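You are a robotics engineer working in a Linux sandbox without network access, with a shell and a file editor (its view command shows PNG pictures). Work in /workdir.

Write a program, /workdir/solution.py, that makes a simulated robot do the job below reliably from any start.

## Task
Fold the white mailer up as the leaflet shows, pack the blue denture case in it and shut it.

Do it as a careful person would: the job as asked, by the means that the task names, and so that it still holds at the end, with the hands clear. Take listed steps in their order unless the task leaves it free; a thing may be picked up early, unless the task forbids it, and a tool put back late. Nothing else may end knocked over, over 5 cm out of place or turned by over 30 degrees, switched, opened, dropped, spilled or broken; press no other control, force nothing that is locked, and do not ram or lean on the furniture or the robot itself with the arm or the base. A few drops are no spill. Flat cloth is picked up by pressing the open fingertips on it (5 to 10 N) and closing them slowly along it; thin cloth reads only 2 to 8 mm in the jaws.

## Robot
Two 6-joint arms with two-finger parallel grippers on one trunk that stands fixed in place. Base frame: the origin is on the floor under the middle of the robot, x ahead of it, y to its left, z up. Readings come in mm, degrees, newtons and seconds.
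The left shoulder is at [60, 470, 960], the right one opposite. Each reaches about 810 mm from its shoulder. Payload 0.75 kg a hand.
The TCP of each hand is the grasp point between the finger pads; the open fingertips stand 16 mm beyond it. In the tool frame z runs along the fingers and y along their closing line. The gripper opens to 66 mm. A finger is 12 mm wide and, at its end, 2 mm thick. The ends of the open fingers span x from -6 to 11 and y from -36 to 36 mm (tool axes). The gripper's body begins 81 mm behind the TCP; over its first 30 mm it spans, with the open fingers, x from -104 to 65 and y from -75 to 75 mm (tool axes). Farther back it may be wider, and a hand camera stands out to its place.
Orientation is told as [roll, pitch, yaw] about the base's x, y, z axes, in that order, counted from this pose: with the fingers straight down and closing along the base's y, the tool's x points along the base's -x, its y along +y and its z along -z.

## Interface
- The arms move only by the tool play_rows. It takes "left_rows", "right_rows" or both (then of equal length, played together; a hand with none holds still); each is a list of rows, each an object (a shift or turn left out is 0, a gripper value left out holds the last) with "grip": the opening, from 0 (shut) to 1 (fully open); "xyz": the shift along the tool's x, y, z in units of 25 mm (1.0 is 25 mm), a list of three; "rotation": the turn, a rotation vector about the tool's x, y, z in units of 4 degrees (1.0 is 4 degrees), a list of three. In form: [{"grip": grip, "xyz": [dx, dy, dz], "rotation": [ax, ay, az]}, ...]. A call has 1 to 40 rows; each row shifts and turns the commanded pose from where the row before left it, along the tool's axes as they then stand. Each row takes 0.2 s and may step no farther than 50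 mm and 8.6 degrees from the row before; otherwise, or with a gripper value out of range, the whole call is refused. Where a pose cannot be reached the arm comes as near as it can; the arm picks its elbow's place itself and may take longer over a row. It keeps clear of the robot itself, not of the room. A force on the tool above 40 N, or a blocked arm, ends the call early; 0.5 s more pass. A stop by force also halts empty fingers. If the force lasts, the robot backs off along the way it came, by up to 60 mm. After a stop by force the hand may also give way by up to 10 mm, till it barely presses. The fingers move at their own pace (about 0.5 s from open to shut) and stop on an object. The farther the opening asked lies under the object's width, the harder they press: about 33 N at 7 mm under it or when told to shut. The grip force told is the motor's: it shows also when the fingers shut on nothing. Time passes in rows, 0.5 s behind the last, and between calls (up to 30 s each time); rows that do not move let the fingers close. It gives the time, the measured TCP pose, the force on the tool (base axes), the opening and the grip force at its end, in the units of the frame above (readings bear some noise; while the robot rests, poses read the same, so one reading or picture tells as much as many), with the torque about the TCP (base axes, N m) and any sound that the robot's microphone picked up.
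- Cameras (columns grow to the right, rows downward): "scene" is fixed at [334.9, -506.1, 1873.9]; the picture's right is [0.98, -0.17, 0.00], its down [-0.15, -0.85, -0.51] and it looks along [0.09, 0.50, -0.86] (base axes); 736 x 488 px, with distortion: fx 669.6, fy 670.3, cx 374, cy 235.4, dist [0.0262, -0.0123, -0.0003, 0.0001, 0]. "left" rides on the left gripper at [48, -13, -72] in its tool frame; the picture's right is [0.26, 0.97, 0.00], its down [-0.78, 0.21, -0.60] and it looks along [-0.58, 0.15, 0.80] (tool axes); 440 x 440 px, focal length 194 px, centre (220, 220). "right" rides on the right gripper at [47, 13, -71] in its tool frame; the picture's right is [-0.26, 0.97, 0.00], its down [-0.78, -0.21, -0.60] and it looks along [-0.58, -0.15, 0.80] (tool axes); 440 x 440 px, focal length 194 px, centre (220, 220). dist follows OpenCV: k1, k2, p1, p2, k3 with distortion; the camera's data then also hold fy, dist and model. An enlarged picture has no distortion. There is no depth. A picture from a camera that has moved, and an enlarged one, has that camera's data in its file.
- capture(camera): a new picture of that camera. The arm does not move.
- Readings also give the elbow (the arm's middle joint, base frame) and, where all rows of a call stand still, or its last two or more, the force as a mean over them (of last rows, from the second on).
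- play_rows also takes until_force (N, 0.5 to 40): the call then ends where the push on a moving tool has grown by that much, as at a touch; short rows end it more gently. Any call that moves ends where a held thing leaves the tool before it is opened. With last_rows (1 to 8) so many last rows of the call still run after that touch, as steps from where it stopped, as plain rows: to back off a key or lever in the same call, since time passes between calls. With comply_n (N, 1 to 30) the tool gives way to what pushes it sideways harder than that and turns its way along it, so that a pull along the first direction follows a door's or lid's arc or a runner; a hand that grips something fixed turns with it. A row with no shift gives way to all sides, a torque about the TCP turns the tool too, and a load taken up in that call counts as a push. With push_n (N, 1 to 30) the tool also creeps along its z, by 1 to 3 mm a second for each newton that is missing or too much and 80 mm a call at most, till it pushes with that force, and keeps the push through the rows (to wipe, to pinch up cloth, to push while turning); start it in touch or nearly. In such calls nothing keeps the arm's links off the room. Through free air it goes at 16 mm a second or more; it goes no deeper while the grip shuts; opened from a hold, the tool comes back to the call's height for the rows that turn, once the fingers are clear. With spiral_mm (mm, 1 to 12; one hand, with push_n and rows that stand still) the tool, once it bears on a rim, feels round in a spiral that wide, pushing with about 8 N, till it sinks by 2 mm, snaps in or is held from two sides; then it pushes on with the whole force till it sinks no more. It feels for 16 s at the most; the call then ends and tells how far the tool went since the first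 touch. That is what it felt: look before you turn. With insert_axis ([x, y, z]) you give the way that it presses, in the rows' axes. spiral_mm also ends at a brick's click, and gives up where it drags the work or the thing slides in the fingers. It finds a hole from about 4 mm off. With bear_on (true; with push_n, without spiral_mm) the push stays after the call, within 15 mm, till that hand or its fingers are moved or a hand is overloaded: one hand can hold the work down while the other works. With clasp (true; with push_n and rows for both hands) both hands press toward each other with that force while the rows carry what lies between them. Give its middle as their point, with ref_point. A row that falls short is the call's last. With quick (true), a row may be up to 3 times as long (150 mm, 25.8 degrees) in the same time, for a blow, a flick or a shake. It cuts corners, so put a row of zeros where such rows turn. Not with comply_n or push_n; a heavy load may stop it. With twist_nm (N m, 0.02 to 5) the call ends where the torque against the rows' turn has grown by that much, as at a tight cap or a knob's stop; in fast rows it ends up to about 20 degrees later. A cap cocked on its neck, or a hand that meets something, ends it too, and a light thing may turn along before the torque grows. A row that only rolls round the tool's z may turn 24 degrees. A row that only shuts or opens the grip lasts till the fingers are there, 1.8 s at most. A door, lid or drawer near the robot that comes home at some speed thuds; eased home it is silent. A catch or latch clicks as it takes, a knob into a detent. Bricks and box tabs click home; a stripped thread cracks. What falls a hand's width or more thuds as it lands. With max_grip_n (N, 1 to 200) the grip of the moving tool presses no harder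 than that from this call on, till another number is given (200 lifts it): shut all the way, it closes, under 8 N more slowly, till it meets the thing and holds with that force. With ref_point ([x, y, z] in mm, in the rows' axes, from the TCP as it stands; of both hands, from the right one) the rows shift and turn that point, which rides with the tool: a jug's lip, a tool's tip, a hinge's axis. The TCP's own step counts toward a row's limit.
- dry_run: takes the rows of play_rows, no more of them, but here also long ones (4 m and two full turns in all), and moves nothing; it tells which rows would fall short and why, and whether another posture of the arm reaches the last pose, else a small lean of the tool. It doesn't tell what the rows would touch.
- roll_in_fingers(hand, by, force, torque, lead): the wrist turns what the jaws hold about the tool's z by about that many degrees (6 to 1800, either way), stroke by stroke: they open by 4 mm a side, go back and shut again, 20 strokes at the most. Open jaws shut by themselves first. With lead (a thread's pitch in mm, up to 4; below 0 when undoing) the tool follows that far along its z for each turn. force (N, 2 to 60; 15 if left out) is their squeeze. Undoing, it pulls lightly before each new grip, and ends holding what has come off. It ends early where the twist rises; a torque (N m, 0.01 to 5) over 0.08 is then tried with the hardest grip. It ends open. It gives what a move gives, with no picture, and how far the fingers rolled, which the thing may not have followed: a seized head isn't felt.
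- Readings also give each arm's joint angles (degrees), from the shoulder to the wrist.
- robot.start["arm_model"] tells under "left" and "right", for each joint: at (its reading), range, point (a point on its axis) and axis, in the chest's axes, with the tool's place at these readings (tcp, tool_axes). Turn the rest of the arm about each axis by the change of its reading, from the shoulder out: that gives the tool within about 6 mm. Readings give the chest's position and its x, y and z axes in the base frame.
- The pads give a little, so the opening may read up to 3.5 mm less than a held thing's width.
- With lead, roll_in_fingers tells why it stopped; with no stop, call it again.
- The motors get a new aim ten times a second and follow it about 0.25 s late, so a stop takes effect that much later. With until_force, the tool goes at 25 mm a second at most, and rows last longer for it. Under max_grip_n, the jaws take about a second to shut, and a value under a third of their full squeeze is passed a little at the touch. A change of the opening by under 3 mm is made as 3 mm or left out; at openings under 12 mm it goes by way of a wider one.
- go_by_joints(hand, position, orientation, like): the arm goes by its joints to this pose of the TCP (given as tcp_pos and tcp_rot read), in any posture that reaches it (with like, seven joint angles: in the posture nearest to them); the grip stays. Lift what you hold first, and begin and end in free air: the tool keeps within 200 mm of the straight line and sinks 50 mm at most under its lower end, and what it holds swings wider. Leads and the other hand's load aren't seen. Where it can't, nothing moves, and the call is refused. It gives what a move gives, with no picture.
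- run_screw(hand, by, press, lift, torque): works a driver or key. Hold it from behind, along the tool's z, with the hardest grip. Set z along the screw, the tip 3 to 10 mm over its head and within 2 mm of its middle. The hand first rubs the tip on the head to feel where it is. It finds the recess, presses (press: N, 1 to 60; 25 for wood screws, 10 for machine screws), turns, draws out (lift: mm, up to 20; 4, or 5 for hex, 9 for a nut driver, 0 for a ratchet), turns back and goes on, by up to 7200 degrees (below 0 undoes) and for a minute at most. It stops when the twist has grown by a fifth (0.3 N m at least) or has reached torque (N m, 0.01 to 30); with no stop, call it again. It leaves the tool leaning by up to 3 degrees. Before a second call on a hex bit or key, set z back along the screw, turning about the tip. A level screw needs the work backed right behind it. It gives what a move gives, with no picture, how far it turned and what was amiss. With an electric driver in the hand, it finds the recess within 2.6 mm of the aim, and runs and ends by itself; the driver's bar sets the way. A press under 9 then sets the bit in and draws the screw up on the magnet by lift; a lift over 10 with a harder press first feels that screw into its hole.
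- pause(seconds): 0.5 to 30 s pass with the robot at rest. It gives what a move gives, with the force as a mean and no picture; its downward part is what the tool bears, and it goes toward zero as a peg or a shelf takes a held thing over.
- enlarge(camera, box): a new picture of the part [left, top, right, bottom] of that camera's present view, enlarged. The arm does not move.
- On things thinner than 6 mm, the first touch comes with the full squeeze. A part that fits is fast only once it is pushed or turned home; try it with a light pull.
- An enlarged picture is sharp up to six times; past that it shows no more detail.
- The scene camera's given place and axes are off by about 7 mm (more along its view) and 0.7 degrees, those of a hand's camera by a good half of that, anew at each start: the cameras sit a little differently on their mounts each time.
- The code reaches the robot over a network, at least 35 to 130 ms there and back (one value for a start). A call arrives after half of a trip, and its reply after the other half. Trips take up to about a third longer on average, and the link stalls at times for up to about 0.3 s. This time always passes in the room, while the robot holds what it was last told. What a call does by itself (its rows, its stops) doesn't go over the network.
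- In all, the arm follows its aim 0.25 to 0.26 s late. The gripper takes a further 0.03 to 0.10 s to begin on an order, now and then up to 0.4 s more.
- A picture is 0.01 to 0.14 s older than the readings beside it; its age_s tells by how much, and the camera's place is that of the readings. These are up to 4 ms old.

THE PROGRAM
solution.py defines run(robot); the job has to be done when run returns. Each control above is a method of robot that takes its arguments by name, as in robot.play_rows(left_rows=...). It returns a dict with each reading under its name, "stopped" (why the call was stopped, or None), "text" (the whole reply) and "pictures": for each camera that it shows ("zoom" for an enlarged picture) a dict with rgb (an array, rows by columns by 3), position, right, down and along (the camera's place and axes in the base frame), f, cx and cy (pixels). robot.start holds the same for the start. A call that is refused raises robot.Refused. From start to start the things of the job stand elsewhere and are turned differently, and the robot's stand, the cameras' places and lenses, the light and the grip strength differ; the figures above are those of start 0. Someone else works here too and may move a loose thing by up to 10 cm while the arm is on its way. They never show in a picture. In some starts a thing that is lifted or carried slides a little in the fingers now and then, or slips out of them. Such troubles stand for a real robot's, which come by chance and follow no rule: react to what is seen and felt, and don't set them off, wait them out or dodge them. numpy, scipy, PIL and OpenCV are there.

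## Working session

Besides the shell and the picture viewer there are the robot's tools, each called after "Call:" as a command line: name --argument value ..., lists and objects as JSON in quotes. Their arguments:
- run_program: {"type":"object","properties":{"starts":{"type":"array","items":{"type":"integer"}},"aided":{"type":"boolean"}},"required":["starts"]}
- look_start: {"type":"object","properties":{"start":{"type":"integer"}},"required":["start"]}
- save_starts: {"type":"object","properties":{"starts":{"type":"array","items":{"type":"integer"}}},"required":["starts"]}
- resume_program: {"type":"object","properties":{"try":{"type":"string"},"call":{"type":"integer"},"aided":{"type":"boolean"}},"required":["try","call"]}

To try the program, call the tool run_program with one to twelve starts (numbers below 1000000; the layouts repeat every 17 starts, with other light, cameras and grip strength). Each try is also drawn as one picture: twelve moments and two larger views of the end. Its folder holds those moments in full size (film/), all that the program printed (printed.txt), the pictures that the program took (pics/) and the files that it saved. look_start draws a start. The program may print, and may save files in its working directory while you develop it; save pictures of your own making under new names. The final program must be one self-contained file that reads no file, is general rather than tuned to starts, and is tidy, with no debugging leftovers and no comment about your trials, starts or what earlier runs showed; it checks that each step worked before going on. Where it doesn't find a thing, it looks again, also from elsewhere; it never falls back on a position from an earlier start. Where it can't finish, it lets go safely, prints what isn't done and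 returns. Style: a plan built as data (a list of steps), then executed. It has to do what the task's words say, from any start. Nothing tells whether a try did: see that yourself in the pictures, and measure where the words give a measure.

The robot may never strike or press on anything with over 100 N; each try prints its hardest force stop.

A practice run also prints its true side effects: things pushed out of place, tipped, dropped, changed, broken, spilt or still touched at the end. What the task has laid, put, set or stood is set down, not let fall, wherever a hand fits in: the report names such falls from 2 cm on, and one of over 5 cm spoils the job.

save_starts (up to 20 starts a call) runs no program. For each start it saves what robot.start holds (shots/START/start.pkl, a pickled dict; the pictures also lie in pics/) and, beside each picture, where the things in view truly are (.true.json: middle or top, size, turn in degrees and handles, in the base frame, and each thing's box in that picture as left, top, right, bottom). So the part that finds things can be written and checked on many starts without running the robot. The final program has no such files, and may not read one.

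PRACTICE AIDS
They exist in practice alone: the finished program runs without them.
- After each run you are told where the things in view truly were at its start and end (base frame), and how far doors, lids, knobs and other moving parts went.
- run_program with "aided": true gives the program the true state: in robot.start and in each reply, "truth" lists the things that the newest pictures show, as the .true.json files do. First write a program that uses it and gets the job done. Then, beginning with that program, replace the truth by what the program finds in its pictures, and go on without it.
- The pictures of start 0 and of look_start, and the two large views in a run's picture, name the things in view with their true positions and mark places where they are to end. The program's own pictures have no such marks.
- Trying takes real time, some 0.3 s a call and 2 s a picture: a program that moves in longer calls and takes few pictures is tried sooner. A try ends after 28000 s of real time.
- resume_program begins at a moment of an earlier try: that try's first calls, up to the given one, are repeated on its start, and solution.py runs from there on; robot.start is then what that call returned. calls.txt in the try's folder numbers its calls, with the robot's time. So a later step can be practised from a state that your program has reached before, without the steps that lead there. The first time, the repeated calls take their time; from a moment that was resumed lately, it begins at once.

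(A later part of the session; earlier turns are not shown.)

```bash
cd /workdir; cat src/a_geom.py src/b_model.py src/c_arm.py
```

```text
from dataclasses import dataclass, field

import cv2
import numpy as np
from scipy.spatial.transform import Rotation

HANDS = ("left", "right")
UP = np.array([0.0, 0.0, 1.0])


# ---------------------------------------------------------------- frames

def unit(v):
    v = np.asarray(v, float)
    return v / np.linalg.norm(v)


def limited(v, most):
    return v * min(1.0, most / (np.linalg.norm(v) + 1e-9))


def wrap(degrees):
    return (np.asarray(degrees) + 180.0) % 360.0 - 180.0


def cross(a, b):
    return np.array([a[1] * b[2] - a[2] * b[1], a[2] * b[0] - a[0] * b[2], a[0] * b[1] - a[1] * b[0]])


def turn(axis, degrees):
    """Rotation matrix about a unit axis."""
    x, y, z = axis
    k = np.array([[0, -z, y], [z, 0, -x], [-y, x, 0]], float)
    a = np.radians(degrees)
    return np.eye(3) + np.sin(a) * k + (1 - np.cos(a)) * k @ k


def turn_y(degrees):
    c, s = np.cos(np.radians(degrees)), np.sin(np.radians(degrees))
    return np.array([[c, 0, s], [0, 1, 0], [-s, 0, c]])


def turn_z(degrees):
    c, s = np.cos(np.radians(degrees)), np.sin(np.radians(degrees))
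    return np.array([[c, -s, 0], [s, c, 0], [0, 0, 1]])


def pose(rotation=np.eye(3), position=(0, 0, 0)):
    t = np.eye(4)
    t[:3, :3], t[:3, 3] = rotation, position
    return t


def inverse(t):
    return pose(t[:3, :3].T, -t[:3, :3].T @ t[:3, 3])


def place(t, points):
    return np.asarray(points, float) @ t[:3, :3].T + t[:3, 3]


def rotation_vector(matrix):
    return np.degrees(cv2.Rodrigues(np.ascontiguousarray(matrix))[0].ravel())


def from_rotation_vector(degrees):
    return cv2.Rodrigues(np.radians(np.asarray(degrees, float)))[0]


def aim(along, closing):
    """Tool axes with the fingers along one direction and closing as nearly as can be along another."""
    z = unit(along)
    y = unit(np.asarray(closing, float) - z * (z @ closing))
    return np.stack([cross(y, z), y, z], 1)


def slant(heading, lean):
    """Direction that leans from straight down toward a heading."""
    h, a = np.radians([heading, lean])
    return np.array([np.cos(h) * np.sin(a), np.sin(h) * np.sin(a), -np.cos(a)])


def attitude(heading, lean, roll):
    """Tool axes: fingers leaning from straight down toward a heading; at no roll they close across it."""
    return turn_z(heading) @ turn_y(180 - lean) @ turn_z(roll)


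def blend(a, b, share):
    step = rotation_vector(a[:3, :3].T @ b[:3, :3])
    return pose(a[:3, :3] @ from_rotation_vector(step * share), a[:3, 3] + (b[:3, 3] - a[:3, 3]) * share)


def gap(a, b):
    """Distance and angle between two poses."""
    return np.linalg.norm(a[:3, 3] - b[:3, 3]), np.linalg.norm(rotation_vector(a[:3, :3].T @ b[:3, :3]))


TOOL_DOWN = np.diag([-1.0, 1.0, -1.0])


def read_pose(reply, hand):
    angles = Rotation.from_euler("xyz", reply[hand + "_tcp_rot"], degrees=True)
    return pose(angles.as_matrix() @ TOOL_DOWN, reply[hand + "_tcp_pos"])


def told_angles(t):
    return Rotation.from_matrix(t[:3, :3] @ TOOL_DOWN).as_euler("xyz", degrees=True)


# ---------------------------------------------------------------- the arms' kinematics

SHOULDER = {"left": np.array([60.0, 470.0, 960.0]), "right": np.array([60.0, -470.0, 960.0])}
UPPER_ARM = np.array([59.5, 0.0, 300.0])
FOREARM = 300.0
WRIST_TO_TCP = 200.0
JOINT_LOW = np.array([-175.0, -104.0, 2.0, -175.0, -105.0, -175.0])
JOINT_HIGH = np.array([175.0, 70.0, 178.0, 175.0, 126.0, 175.0])


def chain(hand, q):
    """Tool pose, and a point and an axis for each joint."""
    base = turn_z(q[0])
    shoulder = SHOULDER[hand]
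    elbow = shoulder + base @ turn_y(q[1]) @ UPPER_ARM
    fore = base @ turn_y(q[1] + q[2])
    wrist = elbow + FOREARM * fore[:, 2]
    rolled = fore @ turn_z(q[3])
    tool = rolled @ turn_y(q[4]) @ turn_z(q[5])
    points = np.array([shoulder, shoulder, elbow, wrist, wrist, wrist])
    axes = np.array([UP, base[:, 1], base[:, 1], fore[:, 2], rolled[:, 1], tool[:, 2]])
    return pose(tool, wrist + WRIST_TO_TCP * tool[:, 2]), points, axes


def forward(hand, q):
    return chain(hand, q)[0]


def postures(hand, t):
    """The two wrist postures that give a tool pose; none where the arm is too short."""
    w = t[:3, 3] - WRIST_TO_TCP * t[:3, 2] - SHOULDER[hand]
    out, upper = np.hypot(w[0], w[1]), np.linalg.norm(UPPER_ARM)
    bend = (w @ w - upper ** 2 - FOREARM ** 2) / (2 * upper * FOREARM)
    if abs(bend) >= 1:
        return []
    bend, offset = np.arccos(bend), np.arctan2(UPPER_ARM[0], UPPER_ARM[2])
    lift = np.arctan2(out, w[2]) - np.arctan2(FOREARM * np.sin(bend), upper + FOREARM * np.cos(bend))
    arm = np.degrees([np.arctan2(w[1], w[0]), lift - offset, bend + offset])
    m = (turn_z(arm[0]) @ turn_y(arm[1] + arm[2])).T @ t[:3, :3]
    a, b, c = np.degrees([np.arctan2(m[1, 2], m[0, 2]), np.arccos(np.clip(m[2, 2], -1, 1)),
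                          np.arctan2(m[2, 1], -m[2, 0])])
    return [np.r_[arm, a, b, c], np.r_[arm, wrap(a + 180), -b, wrap(c + 180)]]


def nearest_posture(hand, t, near):
    options = [near + wrap(q - near) for q in postures(hand, t)]
    return min(options, key=lambda q: np.abs(q - near).sum()) if options else None


def gravity_torques(hand, q):
    tool, points, axes = chain(hand, q)
    shoulder, elbow, wrist = points[0], points[2], points[3]
    masses = ((0.8, shoulder + 0.68 * (elbow - shoulder), 2), (0.74, elbow + 0.62 * (wrist - elbow), 3),
              (0.85, wrist + 80 * tool[:3, 2], 5))
    total = np.zeros(6)
    for mass, centre, joints in masses:
        lever = (centre - points[:joints]) / 1000.0
        total[:joints] += 9.81 * mass * (axes[:joints, 1] * lever[:, 0] - axes[:joints, 0] * lever[:, 1])
    return total


# ---------------------------------------------------------------- the fingers

TIP = np.array([3.5, 0.0, 16.0])


def fingertip(finger, opening):
    """The inner edge of a fingertip; finger is +1 or -1 along the tool's y, or 0 for the middle between both."""
    return TIP + (0.0, finger * opening / 2, 0.0)


def finger_edges(finger, opening, depths=np.arange(0.0, 68.0, 1.0)):
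    """Points along the four long edges of one finger, or of both."""
    lows, highs = -2.0 - 0.397 * depths, 9.5 + 0.287 * depths
    inner, outer = opening / 2 + 0.096 * depths, opening / 2 + np.minimum(2.0 + 0.445 * depths, 25.0)
    return np.vstack([np.stack([x, s * y, TIP[2] - depths], 1)
                      for s in ([finger] if finger else [-1, 1]) for x in (lows, highs) for y in (inner, outer)])


# ---------------------------------------------------------------- the mailer
# Mailer frame: origin on the bench under the middle of the floor panel, x toward the right wall,
# y toward the lid, z up. Outlines run anticlockwise on the flat blank.

CARD = 2.9
FLOOR_X, FLOOR_Y, WALL = 78.2, 51.5, 53.0
EAR_X, WING_X, LID_Y, TUCK_Y = 75.0, 67.0, 104.5, 204.0
TOP_X, INNER_X, INNER_END = 131.3, 138.2, 190.6


def mirrored(points, sx=1, sy=1):
    points = np.array(points, float) * (sx, sy)
    return points if sx * sy > 0 else points[::-1]


def both_halves(right_half):
    return np.vstack([mirrored(right_half), mirrored(right_half, -1)])


def mailer_panels():
    """name: (parent, point on the crease, direction away from the crease, outline)."""
    notch = [(10.6 * np.sin(a), -105.2 + 10.6 * np.cos(a)) for a in np.radians([15, 45, 70, 90])]
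    corner = [(43 + 20.7 * np.cos(a), 231 + 20.7 * np.sin(a)) for a in np.radians([0, 22, 45, 68, 90])]
    ear = [(EAR_X, 55.3), (119.2, 55.3), (123.5, 59.6), (123.5, 87.8), (97.6, 102.0), (EAR_X, 103.5)]
    wing = [(WING_X, 107.7), (76, 108.7), (84.3, 112.7), (94.3, 122), (104.2, 134.5), (112.5, 149),
            (112.5, 182.2), (WING_X, 198.7)]
    panels = {
        "floor": (None, (0, 0), (1, 0), both_halves([(FLOOR_X, -FLOOR_Y), (FLOOR_X, FLOOR_Y)])),
        "front": ("floor", (0, -FLOOR_Y), (0, -1), both_halves(notch + [(76.2, -105.2), (76.2, -FLOOR_Y)])),
        "back": ("floor", (0, FLOOR_Y), (0, 1), both_halves([(76.2, FLOOR_Y), (76.2, LID_Y)])),
        "lid": ("back", (0, LID_Y), (0, 1), both_halves([(68.8, LID_Y), (68.8, 205.0)])),
        "tuck": ("lid", (0, TUCK_Y), (0, 1), both_halves([(63.7, TUCK_Y)] + corner)),
    }
    for side, s in (("left", -1), ("right", 1)):
        outer = [(FLOOR_X, -53.2), (132.9, -53.2), (132.9, 53.2), (FLOOR_X, 53.2)]
        top = [(TOP_X, -49.7), (INNER_X, -49.4), (INNER_X, 49.4), (TOP_X, 49.7)]
        inner = [(INNER_X, -49.4), (INNER_END, -46.4), (INNER_END, 46.4), (INNER_X, 49.4)]
        panels[side + " outer"] = ("floor", (s * FLOOR_X, 0), (s, 0), mirrored(outer, s))
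        panels[side + " top"] = (side + " outer", (s * TOP_X, 0), (s, 0), mirrored(top, s))
        panels[side + " inner"] = (side + " top", (s * INNER_X, 0), (s, 0), mirrored(inner, s))
        panels[side + " front ear"] = ("front", (s * EAR_X, 0), (s, 0), mirrored(ear, s, -1))
        panels[side + " back ear"] = ("back", (s * EAR_X, 0), (s, 0), mirrored(ear, s))
        panels[side + " wing"] = ("lid", (s * WING_X, 0), (s, 0), mirrored(wing, s))
    return panels


PANELS = mailer_panels()
CREASES = tuple(name for name in PANELS if name != "floor")
SLOTS = [mirrored([(70.1, -11), (70.1, 11), (74.7, 11), (74.7, -11)], s) for s in (-1, 1)]


def panel_frames(angles):
    """For each panel the map from flat-blank coordinates into the mailer frame."""
    frames = {}
    for name, (parent, point, away, _) in PANELS.items():
        if parent is None:
            frames[name] = np.eye(4)
            continue
        r = turn((away[1], -away[0], 0), angles.get(name, 0.0))
        pivot = np.array([point[0], point[1], CARD / 2])
        frames[name] = frames[parent] @ pose(r, pivot - r @ pivot)
    return frames


def inside_outline(outline, points):
    a, b = outline[:, None], np.roll(outline, -1, 0)[:, None]
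    x, y = points[None, :, 0], points[None, :, 1]
    spans = (a[..., 1] > y) != (b[..., 1] > y)
    at = a[..., 0] + (y - a[..., 1]) * (b[..., 0] - a[..., 0]) / (b[..., 1] - a[..., 1] + 1e-9)
    return (spans & (x < at)).sum(0) % 2 == 1


def on_blank(points):
    return np.any([inside_outline(p[3], points) for p in PANELS.values()], 0)


def outline_samples(spacing=5.0):
    """Points along every panel's outline: panel index, point, outward normal, and whether the edge is a cut one."""
    rows = []
    loops = [(i, p[3]) for i, p in enumerate(PANELS.values())] + [(0, slot) for slot in SLOTS]
    for index, loop in loops:
        for a, b in zip(loop, np.roll(loop, -1, 0)):
            length = np.linalg.norm(b - a)
            count = max(1, int(length / spacing))
            normal = np.array([b[1] - a[1], a[0] - b[0]]) / length
            rows += [(index, *(a + (b - a) * (k + 0.5) / count), *normal) for k in range(count)]
    rows = np.array(rows)
    panel, points, normals = rows[:, 0].astype(int), rows[:, 1:3], rows[:, 3:5]
    beyond = points + 0.8 * normals
    in_slot = np.any([inside_outline(slot, beyond) for slot in SLOTS], 0)
    return panel, points, normals, ~on_blank(beyond) | in_slot


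# ---------------------------------------------------------------- moving the arms

SAG = np.array([0.0, 0.15, 0.15, 1.0, 0.6, 0.0])  # degrees per N m of the arm's own weight
STIFFNESS = np.radians([43.0, 265.0, 227.0, 10.0, 37.0, 10.0])  # N m per degree
STICTION = np.array([0.21, 0.15, 0.3, 0.13, 0.1, 0.28])  # degrees
STICTION_PER_LOAD = np.array([0.0, 0.068, 0.0, 0.0, 0.0, 0.0])
ROW_MM, ROW_DEGREES, MOST_ROWS = 48.0, 8.3, 40
NO_PUSH, NO_AID = np.zeros(3), np.zeros(6)


class Failure(Exception):
    """A step could not be done."""


@dataclass
class Way:
    """A pose on a hand's way, the force that its fingertip is to exert there and the pace of getting there."""
    tool: np.ndarray
    push: np.ndarray = field(default_factory=lambda: NO_PUSH)
    pace: float = 25.0
    opening: float = None
    aid: np.ndarray = field(default_factory=lambda: NO_AID)


class Arm:
    """One arm: its readings, its commanded pose, and how its soft joints lag behind their command."""

    def __init__(self, hand, reply):
        self.hand = hand
        self.side = -1 if hand == "left" else 1
        self.offsets = np.zeros(6)
        self.read(reply)
        self.goal = self.joints
        self.command = forward(hand, self.reading)
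        self.trim = np.zeros(6)
        self.sense = np.zeros(6)
        self.load = NO_AID
        self.point = TIP
        self.opening = 66.0

    def read(self, reply):
        a, s = reply[self.hand + "_joint angles"], self.side
        coarse = np.array([s * a[0], a[1], a[3], s * a[4], a[5], s * a[6]])
        fine = nearest_posture(self.hand, read_pose(reply, self.hand), coarse)
        self.reading = (coarse + fine) / 2 if fine is not None and np.abs(fine - coarse).max() < 0.2 else coarse
        self.width = reply[self.hand + "_grip_width"]
        self.force = np.array(reply[self.hand + "_contact_force"])

    @property
    def joints(self):
        return self.reading + self.offsets

    @property
    def tool(self):
        return forward(self.hand, self.joints)

    @property
    def aimed(self):
        return forward(self.hand, self.goal)

    def told_joints(self, q):
        s = self.side
        return [float(v) for v in (s * q[0], q[1], 0.0, q[2], s * q[3], q[4], s * q[5])]

    def order(self, q, load=NO_AID):
        """The joint command under which the arm rests at q, with its joints wound up by a load."""
        weight = gravity_torques(self.hand, q)
        lag = SAG * weight + self.trim - self.sense * (STICTION + STICTION_PER_LOAD * np.abs(weight))
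        return np.clip(q - self.offsets - lag + load, JOINT_LOW + 0.3, JOINT_HIGH - 0.3)

    def levers(self, q):
        """How the working point moves with each joint, in metres for a radian."""
        tool, points, axes = chain(self.hand, q)
        return np.cross(axes, place(tool, self.point) - points) / 1000.0

    def stiffness(self):
        """Newtons for each millimetre that the working point is pushed aside."""
        levers = self.levers(self.goal)
        return np.linalg.inv(1000.0 * levers.T @ (levers * np.radians(1.0) / STIFFNESS[:, None]))

    def miss(self):
        return place(self.aimed, self.point) - place(self.tool, self.point)

    def trace(self, ways):
        """Joint postures, loads and openings along a way, one for each row."""
        out, q, tool, load = [], self.goal, self.aimed, self.load
        for way in ways:
            far, turned = gap(tool, way.tool)
            count = int(max(1, np.ceil(far / way.pace - 0.01), np.ceil(turned / 6.0)))
            for k in range(1, count + 1):
                q = nearest_posture(self.hand, blend(tool, way.tool, k / count), q)
                if q is None or (q < JOINT_LOW).any() or (q > JOINT_HIGH).any():
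                    raise Failure(f"the {self.hand} arm cannot follow its way")
                wanted = self.levers(q) @ way.push / STIFFNESS + way.aid
                out.append((q, load + (wanted - load) * k / count, way.opening))
            tool, load = way.tool, wanted
        return out

    def sweep(self, q, opening=None):
        """A trace straight through joint space."""
        far, turned = gap(self.aimed, forward(self.hand, q))
        count = int(max(1, np.ceil(far / 36.0), np.ceil(turned / 7.0), np.ceil(np.abs(q - self.goal).max() / 7.0)))
        return [(self.goal + (q - self.goal) * k / count, NO_AID, opening) for k in range(1, count + 1)]

    def rows(self, trace):
        """Rows that take the arm along a trace; the arm's state is moved on to its end."""
        rows = []
        for q, load, opening in trace:
            self.sense = np.where(np.abs(q - self.goal) > 0.04, np.sign(q - self.goal), self.sense)
            self.goal, self.load = q, load
            start, end = self.command, forward(self.hand, self.order(q, load))
            far, turned = gap(start, end)
            count = int(max(1, np.ceil(far / ROW_MM), np.ceil(turned / ROW_DEGREES)))
            for k in range(1, count + 1):
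                target = blend(start, end, k / count)
                step = inverse(self.command) @ target
                rows.append({"xyz": [float(v) for v in step[:3, 3] / 25.0],
                             "rotation": [float(v) for v in rotation_vector(step[:3, :3]) / 4.0]})
                self.command = target
            if opening is not None:
                self.opening = opening
                rows[-count]["grip"] = float(np.clip(opening / 66.0, 0.0, 1.0))
        return rows


class Rig:
    """Both arms."""

    def __init__(self, robot):
        self.robot = robot
        self.arms = {hand: Arm(hand, robot.start) for hand in HANDS}

    def take(self, reply):
        for arm in self.arms.values():
            arm.read(reply)
        return reply

    def play(self, traces, **options):
        rows = {hand: self.arms[hand].rows(trace) for hand, trace in traces.items()}
        length = max(len(r) for r in rows.values())
        for first in range(0, length, MOST_ROWS):
            part = {hand + "_rows": (r + [{"xyz": [0, 0, 0]}] * (length - len(r)))[first:first + MOST_ROWS]
                    for hand, r in rows.items()}
            reply = self.take(self.robot.play_rows(**part, **options))
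            if reply["stopped"] or "out of reach" in reply["text"]:
                for hand in traces:
                    arm = self.arms[hand]
                    arm.command, arm.goal, arm.load = forward(hand, arm.reading), arm.joints, NO_AID
                raise Failure("an arm was stopped on its way")

    def move(self, hand, *ways, **options):
        self.play({hand: self.arms[hand].trace(ways)}, **options)

    def follow(self, hand, ways, every=2, most=5.0, watch=None):
        """Go along a way against a resistance, helping each joint that lags with up to the most force."""
        arm, aid = self.arms[hand], NO_AID
        for part in [ways[k:k + every] for k in range(0, len(ways), every)] + [ways[-1:]]:
            self.move(hand, *(Way(way.tool, way.push, way.pace, way.opening, aid) for way in part))
            bound = most * np.maximum(np.linalg.norm(arm.levers(arm.goal), axis=1), 0.03) / STIFFNESS
            aid = np.clip(aid + 0.7 * (arm.goal - arm.joints), -bound, bound)
            if watch:
                watch()

    def lean(self, hand, tool, force):
        """Come into touch and bear on, without sliding aside."""
        arm, extra = self.arms[hand], NO_PUSH
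        self.move(hand, Way(tool, pace=4.0), Way(tool, 0.3 * force))
        level = np.array([1.0, 1.0, 0.0])
        first = arm.miss()
        for share in (0.65, 1.0, 1.0, 1.0):
            self.move(hand, Way(tool, share * force + extra), Way(tool, share * force + extra))
            slid = (arm.miss() - first) * level
            if share == 1.0 and np.linalg.norm(slid) < 1.5:
                break
            extra = limited(extra + 0.7 * level * (arm.stiffness() @ slid), 4.0)

    def settle(self, hand, within=0.8, tries=3):
        """In free air, trim the command until the fingertip is where it is meant to be."""
        arm = self.arms[hand]
        for _ in range(tries):
            if np.linalg.norm(arm.miss()) < within:
                break
            miss = arm.goal - arm.joints
            off = np.abs(miss) > 0.06
            arm.trim = arm.trim - miss * off
            arm.sense = np.where(off, np.sign(miss), arm.sense)
            self.play({hand: [(arm.goal, arm.load, None)]})

    def jump(self, hand, q):
        """Go by joints, through free air."""
        arm = self.arms[hand]
        arm.trim, arm.sense = np.zeros(6), np.sign(q - arm.joints)
        order = arm.order(q)
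        target = forward(hand, order)
        self.take(self.robot.go_by_joints(hand=hand, position=[float(v) for v in target[:3, 3]],
                                          orientation=[float(v) for v in told_angles(target)],
                                          like=arm.told_joints(order)))
        arm.command, arm.goal, arm.load = target, q, NO_AID
```

```bash
cd /workdir; cat src/e_job.py dev/seq.py dev/log.py
```

```text
# ---------------------------------------------------------------- handling the mailer

READY = {"left": np.array([-25.0, -22.0, 112.0, 0.0, 75.0, 0.0]), "right": np.array([25.0, -22.0, 112.0, 0.0, 75.0, 0.0])}
MIRROR = {"left": -1, "right": 1}
OTHER = {"left": "right", "right": "left"}


def mirror_attitude(angles, side):
    heading, lean, roll = angles
    return (heading, lean, roll) if side > 0 else (180 - heading, lean, -roll)


def easy_posture(hand, tool, margin=4.0):
    """The posture with the wrist bent forward, if the tool pose can be reached so."""
    options = postures(hand, tool)
    if options and (options[0] > JOINT_LOW + margin).all() and (options[0] < JOINT_HIGH - margin).all():
        return options[0]
    return None


@dataclass
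class Key:
    """A moment of a fold: the creases' angles, and the tool's attitude and opening at it."""
    angles: tuple
    attitude: tuple
    opening: float = 0.0
    force: float = 0.0


def between_keys(keys, step=9.0):
    out = [keys[0]]
    for a, b in zip(keys, keys[1:]):
        count = max(1, int(np.ceil(np.abs(np.subtract(b.angles, a.angles)).sum() / step)))
        for share in np.arange(1, count + 1) / count:
            out.append(Key(*(np.add(u, np.subtract(v, u) * share) for u, v in zip(vars(a).values(), vars(b).values()))))
    return out


class Bench:
    """The arms at work on the mailer, with what is known of its place and its creases."""

    def __init__(self, rig):
        self.rig = rig
        self.box = np.eye(4)
        self.angles = dict.fromkeys(CREASES, 0.0)

    def at(self, point, axes, tip=TIP):
        """The tool pose that puts a fingertip at a point; point and axes are in the mailer frame."""
        return self.box @ pose(axes, np.asarray(point, float) - axes @ tip)

    def shifted(self, tool, offset):
        return pose(tool[:3, :3], tool[:3, 3] + self.box[:3, :3] @ offset)

    def touch(self, panel, spot, angles, key, finger):
        """The way point at which a finger just touches a panel's outer face, with its tip over a spot of it."""
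        frame = panel_frames({**self.angles, **angles})[panel]
        axes, tip = attitude(*key.attitude), fingertip(finger, key.opening)
        flat = (finger_edges(finger, key.opening) - tip) @ axes.T @ frame[:3, :3] + (*spot, 0.0)
        depth = flat[inside_outline(PANELS[panel][3], flat), 2].max()
        return Way(self.at(place(frame, (*spot, -depth)), axes, tip), key.force * self.box[:3, :3] @ frame[:3, 2],
                   pace=12.0, opening=key.opening)

    def travel(self, hand, tool, opening=None):
        """Through free air to a pose."""
        q = easy_posture(hand, tool)
        if q is None:
            raise Failure(f"the {hand} arm cannot reach its work")
        self.rig.play({hand: self.rig.arms[hand].sweep(q, opening)})

    def approach(self, hand, tool, offsets, opening, tip=TIP):
        """Come up to a pose by way of places beside it, and stop exactly at the last of them."""
        self.rig.arms[hand].point = tip
        stops = [self.shifted(tool, offset) for offset in offsets]
        self.travel(hand, stops[0], opening)
        if len(stops) > 1:
            self.rig.move(hand, *(Way(stop) for stop in stops[1:]))
        self.rig.settle(hand)

    def withdraw(self, hand, offsets, rest=True):
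        arm = self.rig.arms[hand]
        self.rig.move(hand, *(Way(self.shifted(arm.aimed, offset), pace=20.0) for offset in offsets))
        if rest:
            self.rest(hand)

    def rest(self, hand):
        self.rig.play({hand: self.rig.arms[hand].sweep(READY[hand])})

    def press(self, hand, spot, angles, opening, force):
        """Hold a flat panel down with both fingertips."""
        axes = attitude(*angles)
        low = ((finger_edges(0, opening, np.zeros(1)) - TIP) @ axes.T)[:, 2].min()
        tool = self.at((*spot, CARD - low), axes)
        back = -axes[:, 2]
        self.approach(hand, tool, [90 * back + (0, 0, 20), 8 * back], opening)
        self.rig.move(hand, Way(tool, pace=5.0), Way(tool, -force * UP))

    def unpress(self, hand, rest=True):
        arm = self.rig.arms[hand]
        back = -self.box[:3, :3].T @ arm.aimed[:3, 2]
        self.withdraw(hand, [(0, 0, 0), (0, 0, 5), 90 * back + (0, 0, 20)], rest)

    def on_front_wall(self, x, angle, sway, roll, radius=26.0):
        """The tool pose for holding the front wall from above, swayed in the wall's plane."""
        frame = panel_frames({"front": angle})["front"]
        along = frame[:3, :3] @ (np.sin(np.radians(sway)), np.cos(np.radians(sway)), 0.0)
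        return self.at(place(frame, (x, -FLOOR_Y - radius, CARD / 2)), aim(along, roll * frame[:3, 2]))

    def grip(self, hand, tool, opening=26.0, back=80.0):
        away = -self.box[:3, :3].T @ tool[:3, 2]
        self.approach(hand, tool, [(back + 30) * away, 12 * away], opening)
        self.rig.move(hand, Way(tool, pace=8.0))
        self.rig.move(hand, Way(tool, opening=0.0), Way(tool), Way(tool))

    def ungrip(self, hand, opening=24.0, back=100.0, rest=True):
        tool = self.rig.arms[hand].aimed
        self.rig.move(hand, Way(tool), Way(tool, opening=opening), Way(tool))
        self.withdraw(hand, [-back * self.box[:3, :3].T @ tool[:3, 2]], rest)

    def arc(self, panel, spot, creases, keys, finger):
        return [self.touch(panel, spot, dict(zip(creases, key.angles)), key, finger) for key in between_keys(keys)]
def front_wall(b,say,P):
    b.press('left',(P('hx',-26,8),14),P('hold',(-40,34,0),(15,7,25)),0,20); say('hold')
    A=P('A',(128,53,100),(6,3,10)); A1=P('A1',(127,53,104),(12,8,15)); spot=(P('x',35,8),-90)
    keys=[Key((0,),A,36,0),Key((15,),A,36,3),Key((140,),A1,36,4)]
    ways=b.arc('front',spot,('front',),keys,-1)
    b.approach('right',ways[0].tool,[(30,-40,90),(20,-35,-3),(0,0,-6)],36,fingertip(-1,36)); say('under')
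    b.rig.move('right',*ways); say('front')
    b.rig.take(b.rig.robot.pause(seconds=14))
    b.rig.move('right',*b.arc('front',spot,('front',),[Key((140,),A1,36),Key((78,),A1,36)],-1)); b.angles['front']=83
    b.withdraw('right',[(5,-20,8),(20,-30,80)],rest=False); say('front off')
    b.unpress('left'); say('unpress')
def tipped(B,y,t):
    r=turn((1,0,0),-t); p=np.array([0,y,0.]); return B@pose(r,p-r@p)
def carry(b,hand,boxes,pace=20,share=1):
    T=b.rig.arms[hand].aimed; rel=inverse(b.box)@T; ways=[]
    for Bk in boxes: w=Way(pose(blend(T,Bk@rel,share)[:3,:3],(Bk@rel)[:3,3]),pace=pace); w.tag=dict(box=Bk); ways.append(w)
    b.rig.move(hand,*ways); b.box=boxes[-1]
def back_wall_1(b,say,P):
    B=b.box; a0=b.angles['front']; sw=P('sway',-5,8); x=P('gx',24,5)
    b.grip('right',b.on_front_wall(x,a0,sw,1)); say('grip')
    carry(b,'right',[tipped(B,251,t) for t in(5,10,15)],share=.6); say('tilt')
    tilted=b.box; b.box=B
    spot=(-56,152); A0=P('A0',(-24,60,-92),(6,1,4)); A1=P('A1',(-42,60,-30),(10,5,10)); b.also=('left wing',)
    keys=[Key((7,),A0,60,0),Key((15,),A0,60,.5),Key((86,),A1,60,1.5)]
    ways=b.arc('lid',spot,('back',),keys,1); ax=attitude(*A0); first=b.at((*spot,5),ax,fingertip(1,60)); back=-unit(ax[:,2]*(1,1,0))
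    pre=[b.shifted(first,o) for o in [100*back+(0,0,70),75*back+(0,0,3),(0,0,0)]]
    b.box=tilted; b.rig.arms['left'].point=fingertip(1,60); b.travel('left',pre[0],60); b.rig.move('left',Way(pre[1])); b.rig.settle('left')
    if hasattr(b.rig,'touch'): b.rig.touch['left']=('left wing','lid')
    b.rig.move('left',Way(pre[2],pace=12)); say('under wing')
    carry(b,'right',[tipped(B,251,t) for t in(10,5,0)],share=.6); b.ungrip('right',rest=False); say('let down')
    b.press('right',(P('hx',45,8),P('hy',-2,3)),P('hold',(120,23,120),(15,6,30)),0,20); say('hold')
    for k in range(0,len(ways),3): b.rig.move('left',*ways[k:k+3]); say('back 1')
    b.rig.take(b.rig.robot.pause(seconds=10))
    b.rig.move('left',*b.arc('lid',spot,('back',),[Key((86,),A1,60),Key((40,),tuple(np.add(A0,0.4*np.subtract(A1,A0))),60)],1)); b.angles['back']=47
    away=-b.box[:3,:3].T@b.rig.arms['left'].aimed[:3,2]
    b.withdraw('left',[75*away,90*away+(0,0,40)]); say('back off')
    b.unpress('right'); say('unpress')
def back_wall_2(b,say,P):
    b.press('right',(165,20),P('hold',(128,38,0),(15,7,30)),0,22); say('hold'); b.also=('left wing',)
    spot=(P('x',-48,5),158); A0=P('A0',(-41,67,-14),(10,5,25)); A1=P('A1',(-43,45,-18),(15,10,25))
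    keys=[Key((44,),A0,0,0),Key((60,),A0,0,1.5),Key((145,),A1,0,2)]
    ways=b.arc('lid',spot,('back',),keys,0); away=-attitude(*A0)[:,2]
    if hasattr(b.rig,'touch'): b.rig.touch['left']=('left wing','lid')
    b.approach('left',ways[0].tool,[110*away+(-20,0,60),90*away+(0,8,-6),(0,8,-6)],0); say('behind')
    b.rig.move('left',*ways); say('back 2')
    b.rig.take(b.rig.robot.pause(seconds=14))
    b.rig.move('left',*b.arc('lid',spot,('back',),[Key((145,),A1),Key((76,),tuple(np.add(A0,0.2*np.subtract(A1,A0))))],0)); b.angles['back']=87
    b.withdraw('left',[(-20,15,0),(-110,30,70)]); say('back off')
    b.unpress('right'); say('unpress')

def drag(b,target,spots=dict(left=(-105,10),right=(105,10)),force=5):
    rel={}
    for h in HANDS:
        d=b.box[:3,:3].T@(place(b.box,(*spots[h],0))-SHOULDER[h])
        b.press(h,spots[h],(np.degrees(np.arctan2(d[1],d[0])),22,0),0,force); rel[h]=b.rig.arms[h].aimed
    far,turned=gap(b.box,target); n=int(max(1,far/10,turned/3)); tr_={}
    for h in HANDS:
        p0=place(b.box,(*spots[h],0)); P=[place(blend(b.box,target,k/n),(*spots[h],0)) for k in range(n+1)]
        ways=[Way(pose(rel[h][:3,:3],rel[h][:3,3]+q-p0),force*(0.5*unit(q-p+1e-6)-UP),pace=99) for p,q in zip(P,P[1:])]
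        tr_[h]=b.rig.arms[h].trace(ways)
    b.rig.play(tr_); b.box=target
    for h in HANDS: b.unpress(h)
WORK=pose(turn_z(-80),(390,65,740.))
def side_name(s): return 'right' if s>0 else 'left'
def hold_wall(b,hand,P,x=30,push=10):
    s=MIRROR[hand]; a=b.angles['front']
    b.grip(hand,b.on_front_wall(s*P('gx',x,5),a,-s*P('sway',15,3),s))
def bear(b,hand,push): b.rig.move(hand,Way(b.rig.arms[hand].aimed,-push*UP))
def to_work(b,say,P):
    hold_wall(b,'right',P); say('grip'); B=b.box; up=pose(position=(0,0,1.5))
    carry(b,'right',[up@blend(B,WORK,k/5) for k in range(6)]+[WORK]); say('carried')
def lerp(a,b,t): return tuple(np.add(a,t*np.subtract(b,a)))
def mx(v,s): return np.array([s*v[0],*v[1:]],float)
def back_ear(b,say,P,s=1):
    h=side_name(s); n=h+' back ear'; spot=(s*111,P('bz',76,3)); m=lambda A:mirror_attitude(A,s)
    A0,A1,A2=P('B0',(195,45,28),(5,3,8)),P('B1',(180,50,40),(5,3,8)),P('B2',(172,56,55),(5,3,8))
    keys=[Key((-4,),m(A0)),Key((12,),m(A0),0,1),Key((85,),m(A1),0,1.5),Key((152,),m(A2),0,2)]
    ways=b.arc(n,spot,(n,),keys,0)
    b.approach(h,ways[0].tool,[mx((60,15,90),s),mx((30,8,15),s),(0,4,0)],0); say('at ear')
    b.rig.move(h,*ways); say('ear over')
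    b.rig.take(b.rig.robot.pause(seconds=8))
    b.rig.move(h,*b.arc(n,spot,(n,),[Key((152,),m(A2)),Key((85,),m(A1)),Key((76,),m(A1))],0)); b.angles[n]=86
    b.withdraw(h,[mx((20,0,15),s),mx((70,-10,90),s)]); say('ear off')
def front_ear(b,say,P,s=1):
    h=side_name(s); n=h+' front ear'; spot=(s*109,-P('fz',80,3)); m=lambda A:mirror_attitude(A,s)
    A0,A1,A2=P('F0',(172,40,180),(5,3,8)),P('F1',(180,40,180),(5,3,8)),P('F2',(186,40,180),(5,3,8))
    keys=[Key((-4,),m(A0)),Key((12,),m(A0),0,1),Key((85,),m(A1),0,1.5),Key((152,),m(A2),0,2)]
    ways=b.arc(n,spot,(n,),keys,0)
    b.approach(h,ways[0].tool,[mx((30,-15,70),s),(0,-4,0)],0); say('at ear')
    b.rig.move(h,*ways); say('ear over')
    b.rig.take(b.rig.robot.pause(seconds=8))
    b.rig.move(h,*b.arc(n,spot,(n,),[Key((152,),m(A2)),Key((85,),m(A1)),Key((76,),m(A1))],0)); b.angles[n]=86
    b.withdraw(h,[mx((20,0,15),s),mx((40,-10,70),s)]); say('ear off')
def ears(b,say,P):
    hold_wall(b,'right',P); bear(b,'right',10); say('grip')
    back_ear(b,say,P,-1); front_ear(b,say,P,-1); b.ungrip('right'); say('ungrip')
    hold_wall(b,'left',P); bear(b,'left',10); say('grip')
    back_ear(b,say,P,1); front_ear(b,say,P,1); b.ungrip('left'); say('ungrip')
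def nudge(b,say,P,s=1):
    h=side_name(s); m=lambda A:mirror_attitude(A,s); A=P('N',(220,50,60),(5,3,8)); a0=b.angles['back']
    ways=b.arc(h+' wing',(s*92,142),('back',),[Key((58,),m(A)),Key((93,),m(A),0,.5)],0)
    b.approach(h,ways[0].tool,[mx((60,-10,50),s),mx((30,0,15),s),(0,0,0)],0); say('behind')
    b.rig.move(h,*ways); say('nudged'); b.angles['back']=83
    b.withdraw(h,[(0,20,0),mx((50,15,20),s)],rest=False); say('nudge off')
def rolled(B,s,t):
    r=turn(unit((-.7,-s,0)),t); p=np.array([-s*FLOOR_X,FLOOR_Y,0.]); return B@pose(r,p-r@p)
def side_wall(b,say,P,s=1,first=False):
    h=side_name(s); o=OTHER[h]; B=b.box; m=lambda A:mirror_attitude(A,s); cr=(h+' outer',h+' top',h+' inner'); dry=hasattr(b.rig,'touch')
    hold=lambda a:b.on_front_wall(-s*P('gx',40,4),a,s*P('sway',21,4),-s,P('rad',35,3))
    b.grip(o,hold(b.angles['front'])); b.angles['front']=89; b.rig.move(o,Way(hold(89)))
    if first: bear(b,o,10); nudge(b,say,P,s); bear(b,o,0)
    say('grip')
    spot=(s*171,P('y',-5,3)); A0,A1,A2,A3,A4=P('A0',(182,46,13),(8,4,12)),P('A1',(187,36,-59),(10,6,10)),P('A2',(147,24,-118),(10,5,10)),P('A3',(137,22,-138),(8,4,8)),P('A4',(121,18),(8,3))
    A4=(*A4,A4[0]-270)
    keys=[Key((17,6,6),m(A0),0,.3),Key((88,10,8),m(A1),0,.7),Key((90,20,12),m(lerp(A1,A2,.4)),0,1.2),Key((90,55,12),m(A2),66,1.2),Key((90,88,12),m(A3),66,1.5),Key((90,88,45),m(A4),62,1.5)]; A5=P('A5',(100,15),(4,2)); A5=(*A5,A5[0]-270)
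    def plan(): return b.arc(h+' inner',spot,cr,keys,-s)+[b.touch(h+' inner',(s*(171+11*t),spot[1]),dict(zip(cr,(90,87,45+33*t))),Key((),m(lerp(A4,A5,t)),62-26*t,1.5),-s) for t in(.25,.5,.75,1)]
    b.also=cr; ways=plan(); w0=ways[0].tool
    if dry: b.rig.touch[h]=cr
    pre=[b.shifted(w0,mx(v,s)) for v in[(60,5,50),(45,5,-2),(-3,0,-2)]]
    carry(b,o,[rolled(B,s,t) for t in(5,10,16)]); say('tilted')
    b.rig.arms[h].point=fingertip(-s,0); b.travel(h,pre[0],0); b.rig.move(h,Way(pre[1]),Way(pre[2],pace=15)); b.rig.settle(h); say('under')
    if dry: b.angles[cr[0]]=20
    carry(b,o,[rolled(B,s,t) for t in(8,4,0)]); bear(b,o,15); say('lowered'); B=b.box
    if not dry: ways=plan()
    for k in range(0,len(ways),4):
        b.rig.move(h,*ways[k:k+4]); say('roll')
    T=b.rig.arms[h].aimed; mid=place(inverse(B)@T,TIP); end=b.at((s*74.5,mid[1],mid[2]),B[:3,:3].T@T[:3,:3])
    b.angles.update(dict.fromkeys(cr,90)); low=b.shifted(end,(0,0,-5))
    if dry: b.rig.touch[h]=cr+('floor',); b.rig.move(h,Way(end,opening=14))
    else:
        b.rig.move(h,Way(end,opening=0),Way(end),Way(end),Way(end)); say('pinched')
        b.rig.move(h,Way(end),Way(end),Way(end),max_grip_n=18)
        b.rig.move(h,Way(end,-24*UP),Way(low,-24*UP,pace=2),Way(low,-24*UP)); say('dragged')
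    b.rig.move(h,Way(low),Way(low,opening=30),Way(low),Way(low),**({} if dry else dict(max_grip_n=200))); say('opened')
    ax=B[:3,:3].T@end[:3,:3]; b.withdraw(h,[-80*ax[:,2]],rest=False)
    press_top(b,say,P,s); b.withdraw(h,[(0,0,0),(0,0,10),mx((30,0,50),s)]); b.ungrip(o); say('side done')
def press_top(b,say,P,s,force=17):
    h=side_name(s); ax=attitude(*mirror_attitude(P('T',(172,50,0),(8,3,5)),s)); E=(finger_edges(0,0,np.arange(0,40,.5))-TIP)@ax.T+(s*62,P('ty',-16,5),0)
    top=b.at((s*62,P('ty',-16,5),56.3-E[(s*E[:,0]>70)&(s*E[:,0]<80),2].min()),ax)
    b.approach(h,top,[mx((20,0,50),s),(0,0,8)],0); lean_on(b,h,top,force*b.box[:3,:3]@(-.2*s,0,-1)); say('pressed')
def wing(b,say,P,s=1):
    h=side_name(s); n=h+' wing'; spot=(s*102,P('v',152,1)); m=lambda A:mirror_attitude(A,s); l0=b.angles['lid']
    A0,A1,A2=P('W0',(185,50,47),(5,3,8)),P('W1',(172,50,21),(8,4,12)),P('W2',(163,52,35),(8,4,12))
    keys=[Key((-6,l0),m(A0)),Key((15,0),m(A0),0,1.5),Key((50,2),m(lerp(A0,A1,.5)),0,2),Key((90,-4),m(A1),0,2),Key((146,-18),m(A2),0,1.5)]
    ways=b.arc(n,spot,(n,'lid'),keys,0)
    b.approach(h,ways[0].tool,[mx((70,10,40),s),mx((40,8,15),s),(0,5,0)],0); say('at wing')
    b.rig.follow(h,ways,watch=lambda:say('wing'))
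    b.rig.take(b.rig.robot.pause(seconds=8))
    b.rig.move(h,*b.arc(n,spot,(n,'lid'),[Key((146,-18),m(A2)),Key((90,-14),m(A1)),Key((76,-14),m(A1))],0)); b.angles.update({n:88,'lid':-14})
    b.withdraw(h,[mx((20,0,15),s),mx((70,-10,50),s)]); say('wing off')
def wings(b,say,P):
    hold_case(b,say,P,1); wing(b,say,P,-1); off_case(b,1); say('off')
    hold_case(b,say,P,-1); wing(b,say,P,1); off_case(b,-1); say('off')
def off_side(b,s): b.withdraw(side_name(s),[(0,0,0),mx((3,0,10),s),mx((50,-10,40),s)])
def hold_side(b,say,P,s=-1):
    h=side_name(s); A=mirror_attitude((180,P('Hl',37,1),180),s); ax=attitude(*A); op=P('sop',30,0)
    E=(finger_edges(0,op,np.zeros(1))-TIP)@ax.T; top=b.at(np.array((s*80,P('shy',-22,2),55))-E[E[:,2]<E[:,2].min()+.01].mean(0),ax); F=b.box[:3,:3]@(-s*4,0,-15)
    if hasattr(b.rig,'touch'): b.rig.touch[h]=(h+' top',h+' outer',h+' inner')
    b.approach(h,top,[mx((50,-10,40),s),(0,0,8)],op); lean_on(b,h,top,F); say('holding')
def off_case(b,s): b.withdraw(side_name(s),[(0,0,0),(0,0,10),mx((10,-25,45),s),mx((50,-70,60),s)])
def hold_case(b,say,P,s=-1,force=20):
    h=side_name(s); A=mirror_attitude(P('H'+h,(102,27,180),(12,3,15)),s); ax=attitude(*A); op=P('hop',24,0)
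    low=((finger_edges(0,op,np.zeros(1))-TIP)@ax.T)[:,2].min(); top=b.at((s*P('hx',4,1),P('hy',-6,3),31-low),ax)
    if hasattr(b.rig,'touch'): b.rig.touch[h]=()
    b.approach(h,top,[mx((50,-70,65),s),mx((10,-25,50),s),(0,0,8)],op); b.rig.lean(h,top,-force*UP); say('holding')
def pack(b,say,P,case,h='right'):
    lean=P('lean',25,2); ax=attitude(90,lean,180); put=b.at((0,5,3+13),ax); opts=[]
    for t in(0,180):
        T=case@pose(turn_z(t))@pose(ax,np.array((0,0,13))-ax@TIP); q=easy_posture(h,T)
        if q is not None: opts.append((np.abs(q-easy_posture(h,put)).sum(),t,T))
    T=min(opts)[2]; up=lambda T,z:pose(T[:3,:3],T[:3,3]+(0,0,z))
    b.rig.arms[h].point=TIP; b.travel(h,up(T,90),66); b.rig.move(h,Way(up(T,25))); b.rig.settle(h); b.rig.move(h,Way(T,pace=10))
    b.rig.move(h,Way(T,opening=0),*[Way(T)]*5,max_grip_n=15); say('case gripped')
    b.rig.move(h,Way(up(T,100))); say('lifted')
    b.approach(h,put,[(110,-90,95),(0,-70,85),(0,-18,55),(0,-5,30)],None); b.rig.move(h,Way(up(put,1),pace=8),Way(put)); say('down')
    b.rig.move(h,Way(put,opening=66),Way(put),Way(put),max_grip_n=200); b.withdraw(h,[(0,-12,45),(0,-60,70)]); say('packed')
def on_tuck(b,lid,tuck,s,P):
    F=panel_frames({**b.angles,'lid':lid,'tuck':tuck})['tuck']; sw=np.radians(P('tsway',60,5))
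    w=Way(b.at(place(F,(s*P('tx',42,2),TUCK_Y+P('tv',23,1),CARD/2)),aim(F[:3,:3]@(-s*np.sin(sw),-np.cos(sw),0),-s*F[:3,2]),TIP),pace=12); w.tag=dict(ang=dict(lid=lid,tuck=tuck),touch=('tuck',)); return w
def tuck(b,say,P,s=1):
    h=side_name(s); l0=b.angles['lid']; l1=P('l1',-29,0); top=120
    if hasattr(b.rig,'touch'): b.rig.touch[h]=('tuck',)
    b.grip(h,on_tuck(b,l0,0,s,P).tool,40,30); say('tuck gripped')
    ways=[on_tuck(b,l0+(l1-l0)*t,top*t,s,P) for t in np.linspace(0,1,15)]
    b.rig.follow(h,ways,3,4,watch=lambda:say('tuck'))
    b.rig.take(b.rig.robot.pause(seconds=8))
    b.rig.move(h,*[on_tuck(b,l1+(-14-l1)*t,top+(68-top)*t,s,P) for t in np.linspace(0,1,7)]); b.angles.update(lid=-13,tuck=66)
    b.ungrip(h,30,60); say('tuck off')
def cup(b,s,x,lid,tuck,r,clear,op,force,sway=20):
    """front tip on the tuck, rear tip `clear` off the lid"""
    F=panel_frames({**b.angles,'lid':lid,'tuck':tuck}); front=place(F['tuck'],(x,TUCK_Y+r,0)); n=F['lid'][:3,2]; up=F['lid'][:3,1]
    across=-clear-place(inverse(F['lid']),front)[2]; chord=across*n-np.sqrt(max(op**2-across**2,0))*up
    lean=max(4,np.degrees(np.arctan2(chord[2],chord[1]))) if lid>5 else 5
    ax=attitude(*cupping(lean,sway,0,s)); f=-int(np.sign(ax[1,1]))
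    w=Way(b.at(front+(0,0,2),ax,fingertip(f,op)),-force*b.box[:3,:3]@up,12,op); w.tag=dict(ang=dict(lid=lid,tuck=tuck),touch=('tuck','lid')); w.lean=lean; w.f=f; return w
def shut(b,say,P,s=1):
    h=side_name(s); A=lambda l:cupping(l,20,0,s); x=s*P('sx',12,4); l0,t0=b.angles['lid'],b.angles['tuck']; op=36; b.also=('tuck','lid')
    keys=between_keys([Key((l0,t0-8),(30,5),op),Key((0,t0+10),(30,5),op,1),Key((12,110),(30,5),op,2),Key((30,117),(30,4),op,2),Key((45,119),(30,2),op,2),Key((62,118),(29,1),op,2),Key((69,112),(25,0),op,2),Key((77,100),(17,-1),op,2)])
    ways=[cup(b,s,x,*k.angles,*k.attitude,op,k.force) for k in keys]; f=ways[0].f
    if hasattr(b.rig,'touch'): print([round(w.lean) for w in ways])
    b.approach(h,ways[0].tool,[(0,-30,30),(0,0,5)],op,fingertip(f,op)); say('over tuck')
    b.rig.follow(h,ways,watch=lambda:say('shutting'))
    v=place(inverse(b.box@panel_frames({**b.angles,'lid':77})['lid'])@ways[-1].tool,fingertip(-f,op))[1]; l=ways[-1].lean
    b.rig.arms[h].point=fingertip(-f,66)
    keys=[Key((78,),A(l),op,2),Key((78,),A(l-3),46,2),Key((78,),A(l-6),56,2),Key((79,),A(l-8),66,2),Key((91,),A(6),66,4)]
    ways=[b.touch('lid',(x,v),dict(lid=k.angles[0],tuck=100 if k.angles[0]<80 else 90),k,-f) for k in between_keys(keys,4)]
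    b.rig.follow(h,ways,2,8,watch=lambda:say('down'))
    for F_ in(10,18,26): b.rig.move(h,*[Way(ways[-1].tool,-F_*UP)]*3); say(f'push {F_}')
    b.withdraw(h,[(0,0,0),(0,0,8)],rest=False); say('off'); b.withdraw(h,[(0,0,30)],rest=False); say('off'); b.withdraw(h,[(0,-30,80)]); say('shut')
def off_top(b,s): b.withdraw(side_name(s),[(0,0,0),(0,0,10),mx((30,0,50),s)])
def finish1(b,say,P,look=lambda:0):
    if hasattr(b.rig,'touch'): b.rig.touch={h:(h+' top',h+' outer',h+' inner') for h in HANDS}
    press_top(b,say,P,1); off_top(b,1); look(); press_top(b,say,P,-1); look(); tuck(b,say,P,1); off_top(b,-1); look(); say('off')

def lean_on(b,h,top,F): b.rig.lean(h,top,F)

def cupping(lean,sway,roll,s):
    R=turn((1,0,0),lean)@attitude(180,sway,roll); z=R[:,2]; hd=np.degrees(np.arctan2(z[1],z[0]))%360; ln=np.degrees(np.arccos(-z[2])); M=attitude(hd,ln,0).T@R
    return mirror_attitude((hd,ln,roll+wrap(np.degrees(np.arctan2(M[1,0],M[0,0]))-roll)),s)

import pickle
np.set_printoptions(precision=1,suppress=True,linewidth=220)
class Logged:
    def __init__(s,r):
        s._r=r; s.start=r.start; s.Refused=r.Refused; s.log=[]; s.n=0; s.last=r.start; s.truth={}; s._t(r.start)
    def _t(s,r):
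        for t in r.get('truth',[]): s.truth[t['name'].replace('white mailer ','')]=t
    def __getattr__(s,name):
        f=getattr(s._r,name)
        def call(**kw):
            r=f(**kw); s.n+=1; s._t(r)
            if 'left_tcp_pos' in r: s.last=r
            s.log.append(dict(n=s.n,name=name,kw=kw,reply={k:v for k,v in r.items() if k!='pictures'},cams={c:{k:v for k,v in p.items() if k!='rgb'} for c,p in r.get('pictures',{}).items()}))
            extra=[l for l in r['text'].split('\n') if l and not l.startswith(('time_s','left_','right_','chest','left joints','right joints','stops so far'))]
            if extra and name not in('capture','enlarge') and 'as much as was asked' not in extra[0]: print('   >>',s.n,extra)
            return r
        return call
    def note(s,**kw): s.log[-1].setdefault('note',{}).update(kw)
    def save(s): pickle.dump(s.log,open('log.pkl','wb'))
def short(n): return ''.join(w[0] for w in n.split()) if ' ' in n else n
SHOW=None
def tr(L):
    T={k:v for k,v in L.truth.items() if SHOW is None or short(k) in SHOW}; m=L.truth.get('white mailer')
    return (f"{m['centre']} y{m['yaw']} t{m['tilt']} " if m else '')+' '.join(f"{short(k)}={t['now']:.0f}" for k,t in sorted(T.items()) if 'now' in t and abs(t['now'])>0.6)
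def true_frame(L):
    T=L.truth; m=T['white mailer']; return pose(turn_z(m['yaw']),(m['centre'][0],m['centre'][1],740.))
def shot(robot,P,w=110):
    cam=robot.start['pictures']['scene'] if 'scene' in robot.start.get('pictures',{}) else robot.capture(camera='scene')['pictures']['scene']
    d=P-cam['position']; x=cam['cx']+cam['f']*(d@cam['right'])/(d@cam['along']); y=cam['cy']+cam['f']*(d@cam['down'])/(d@cam['along'])
    return robot.enlarge(camera='scene',box=[max(0,int(x-w)),max(0,int(y-w*.66)),min(736,int(x+w)),min(488,int(y+w*.66))])
def run(robot):
    L=Logged(robot)
    try: main(L)
    finally: L.save()
def tool_at(B,P,R,point=TIP): 
    R=B[:3,:3]@R; return pose(R,place(B,P)-R@point)
def best(h,T):
    qs=[q for q in postures(h,T) if (q>JOINT_LOW+5).all() and (q<JOINT_HIGH-5).all()]
    return min(qs,key=lambda q:max(abs(q[3]),0.9*abs(q[5])))
def rep(L,rig,h,B,tag=''):
    a=rig.arms[h]; iB=inverse(B); p=place(iB@a.tool,a.point)
    print(tag,h[0],L.last['time_s'],'p',p,'err',p-place(iB@a.aimed,a.point),'F',iB[:3,:3]@a.force,tr(L))
CAL={10:dict(left=[0.96,-0.18,0.09,-1.67,0.51,-2.57],right=[-0.02,-0.29,0.5,1.21,-1.82,-0.92],shift=(-0.79,2.5,0),yaw=0.26)}
def setup(L,s=10):
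    rig=Rig(L)
    for h in HANDS: rig.arms[h].offsets=np.array(CAL[s][h]); rig.arms[h].goal=rig.arms[h].joints
    return rig,lambda: true_frame(L)@pose(turn_z(CAL[s]['yaw']),CAL[s]['shift'])
def rebase(L,rig,up=50):
    rows={}
    for h in HANDS:
        a=rig.arms[h]; d=a.tool[:3,:3].T@[0,0,up/2/25]; rows[h+'_rows']=[{'xyz':[float(v) for v in d]}]*2
    rig.take(L.play_rows(**rows))
    for h in HANDS: rig.jump(h,rig.arms[h].joints); rig.arms[h].opening=rig.arms[h].width
PARK={'left':np.array([10,-20,110,0,80,0.]),'right':np.array([-10,-20,110,0,80,0.])}
def bench(L,s=10,resume=False):
    rig,box=setup(L,s); b=Bench(rig)
    if resume:
        for h in HANDS:
            if resume is True or h in resume: rig.jump(h,READY[h] if resume is True else rig.arms[h].joints)
            rig.arms[h].opening=rig.arms[h].width
    def look(pic=True):
        if pic: L.capture(camera='scene')
        b.box=box()
        for k,t in L.truth.items():
            k=k.replace('wall top','top').replace(' wall','').replace('lid wing','wing').replace(' flap','')
            if k in b.angles and 'now' in t: b.angles[k]=t['now']
    def say(n):
        iB=inverse(b.box); print(f'[{L.n}] {n} t={L.last["time_s"]:.0f}',*[f"{h[0]}:e{place(iB@a.tool,a.point)-place(iB@a.aimed,a.point)} F{iB[:3,:3]@a.force}" for h,a in rig.arms.items() if np.abs(a.goal-READY[h]).max()>1],tr(L))
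    return b,look,say
def P0(n,d,s): return d
def box_at(x,y,yaw): return pose(turn_z(yaw),(x,y,740.))
def raw(L,h,d,n=1,rot=(0,0,0),grip=None,still=1,**k):
    R=read_pose(L.last,h)[:3,:3]; rows=[{'xyz':[float(v) for v in R.T@np.array(d,float)/25/n],'rotation':[float(v) for v in R.T@np.array(rot,float)/4/n]} for _ in range(n)]+[{'xyz':[0,0,0]}]*still
    if grip is not None: rows[0]['grip']=grip/66
    return L.play_rows(**{h+'_rows':rows},**k)

def case_frame(L,s=10):
    t=L.truth['blue denture case']; sh=turn_z(-40)@np.array(CAL[s]['shift'],float); return pose(turn_z(t['yaw']),(t['centre'][0]+sh[0],t['centre'][1]+sh[1],740.))
```

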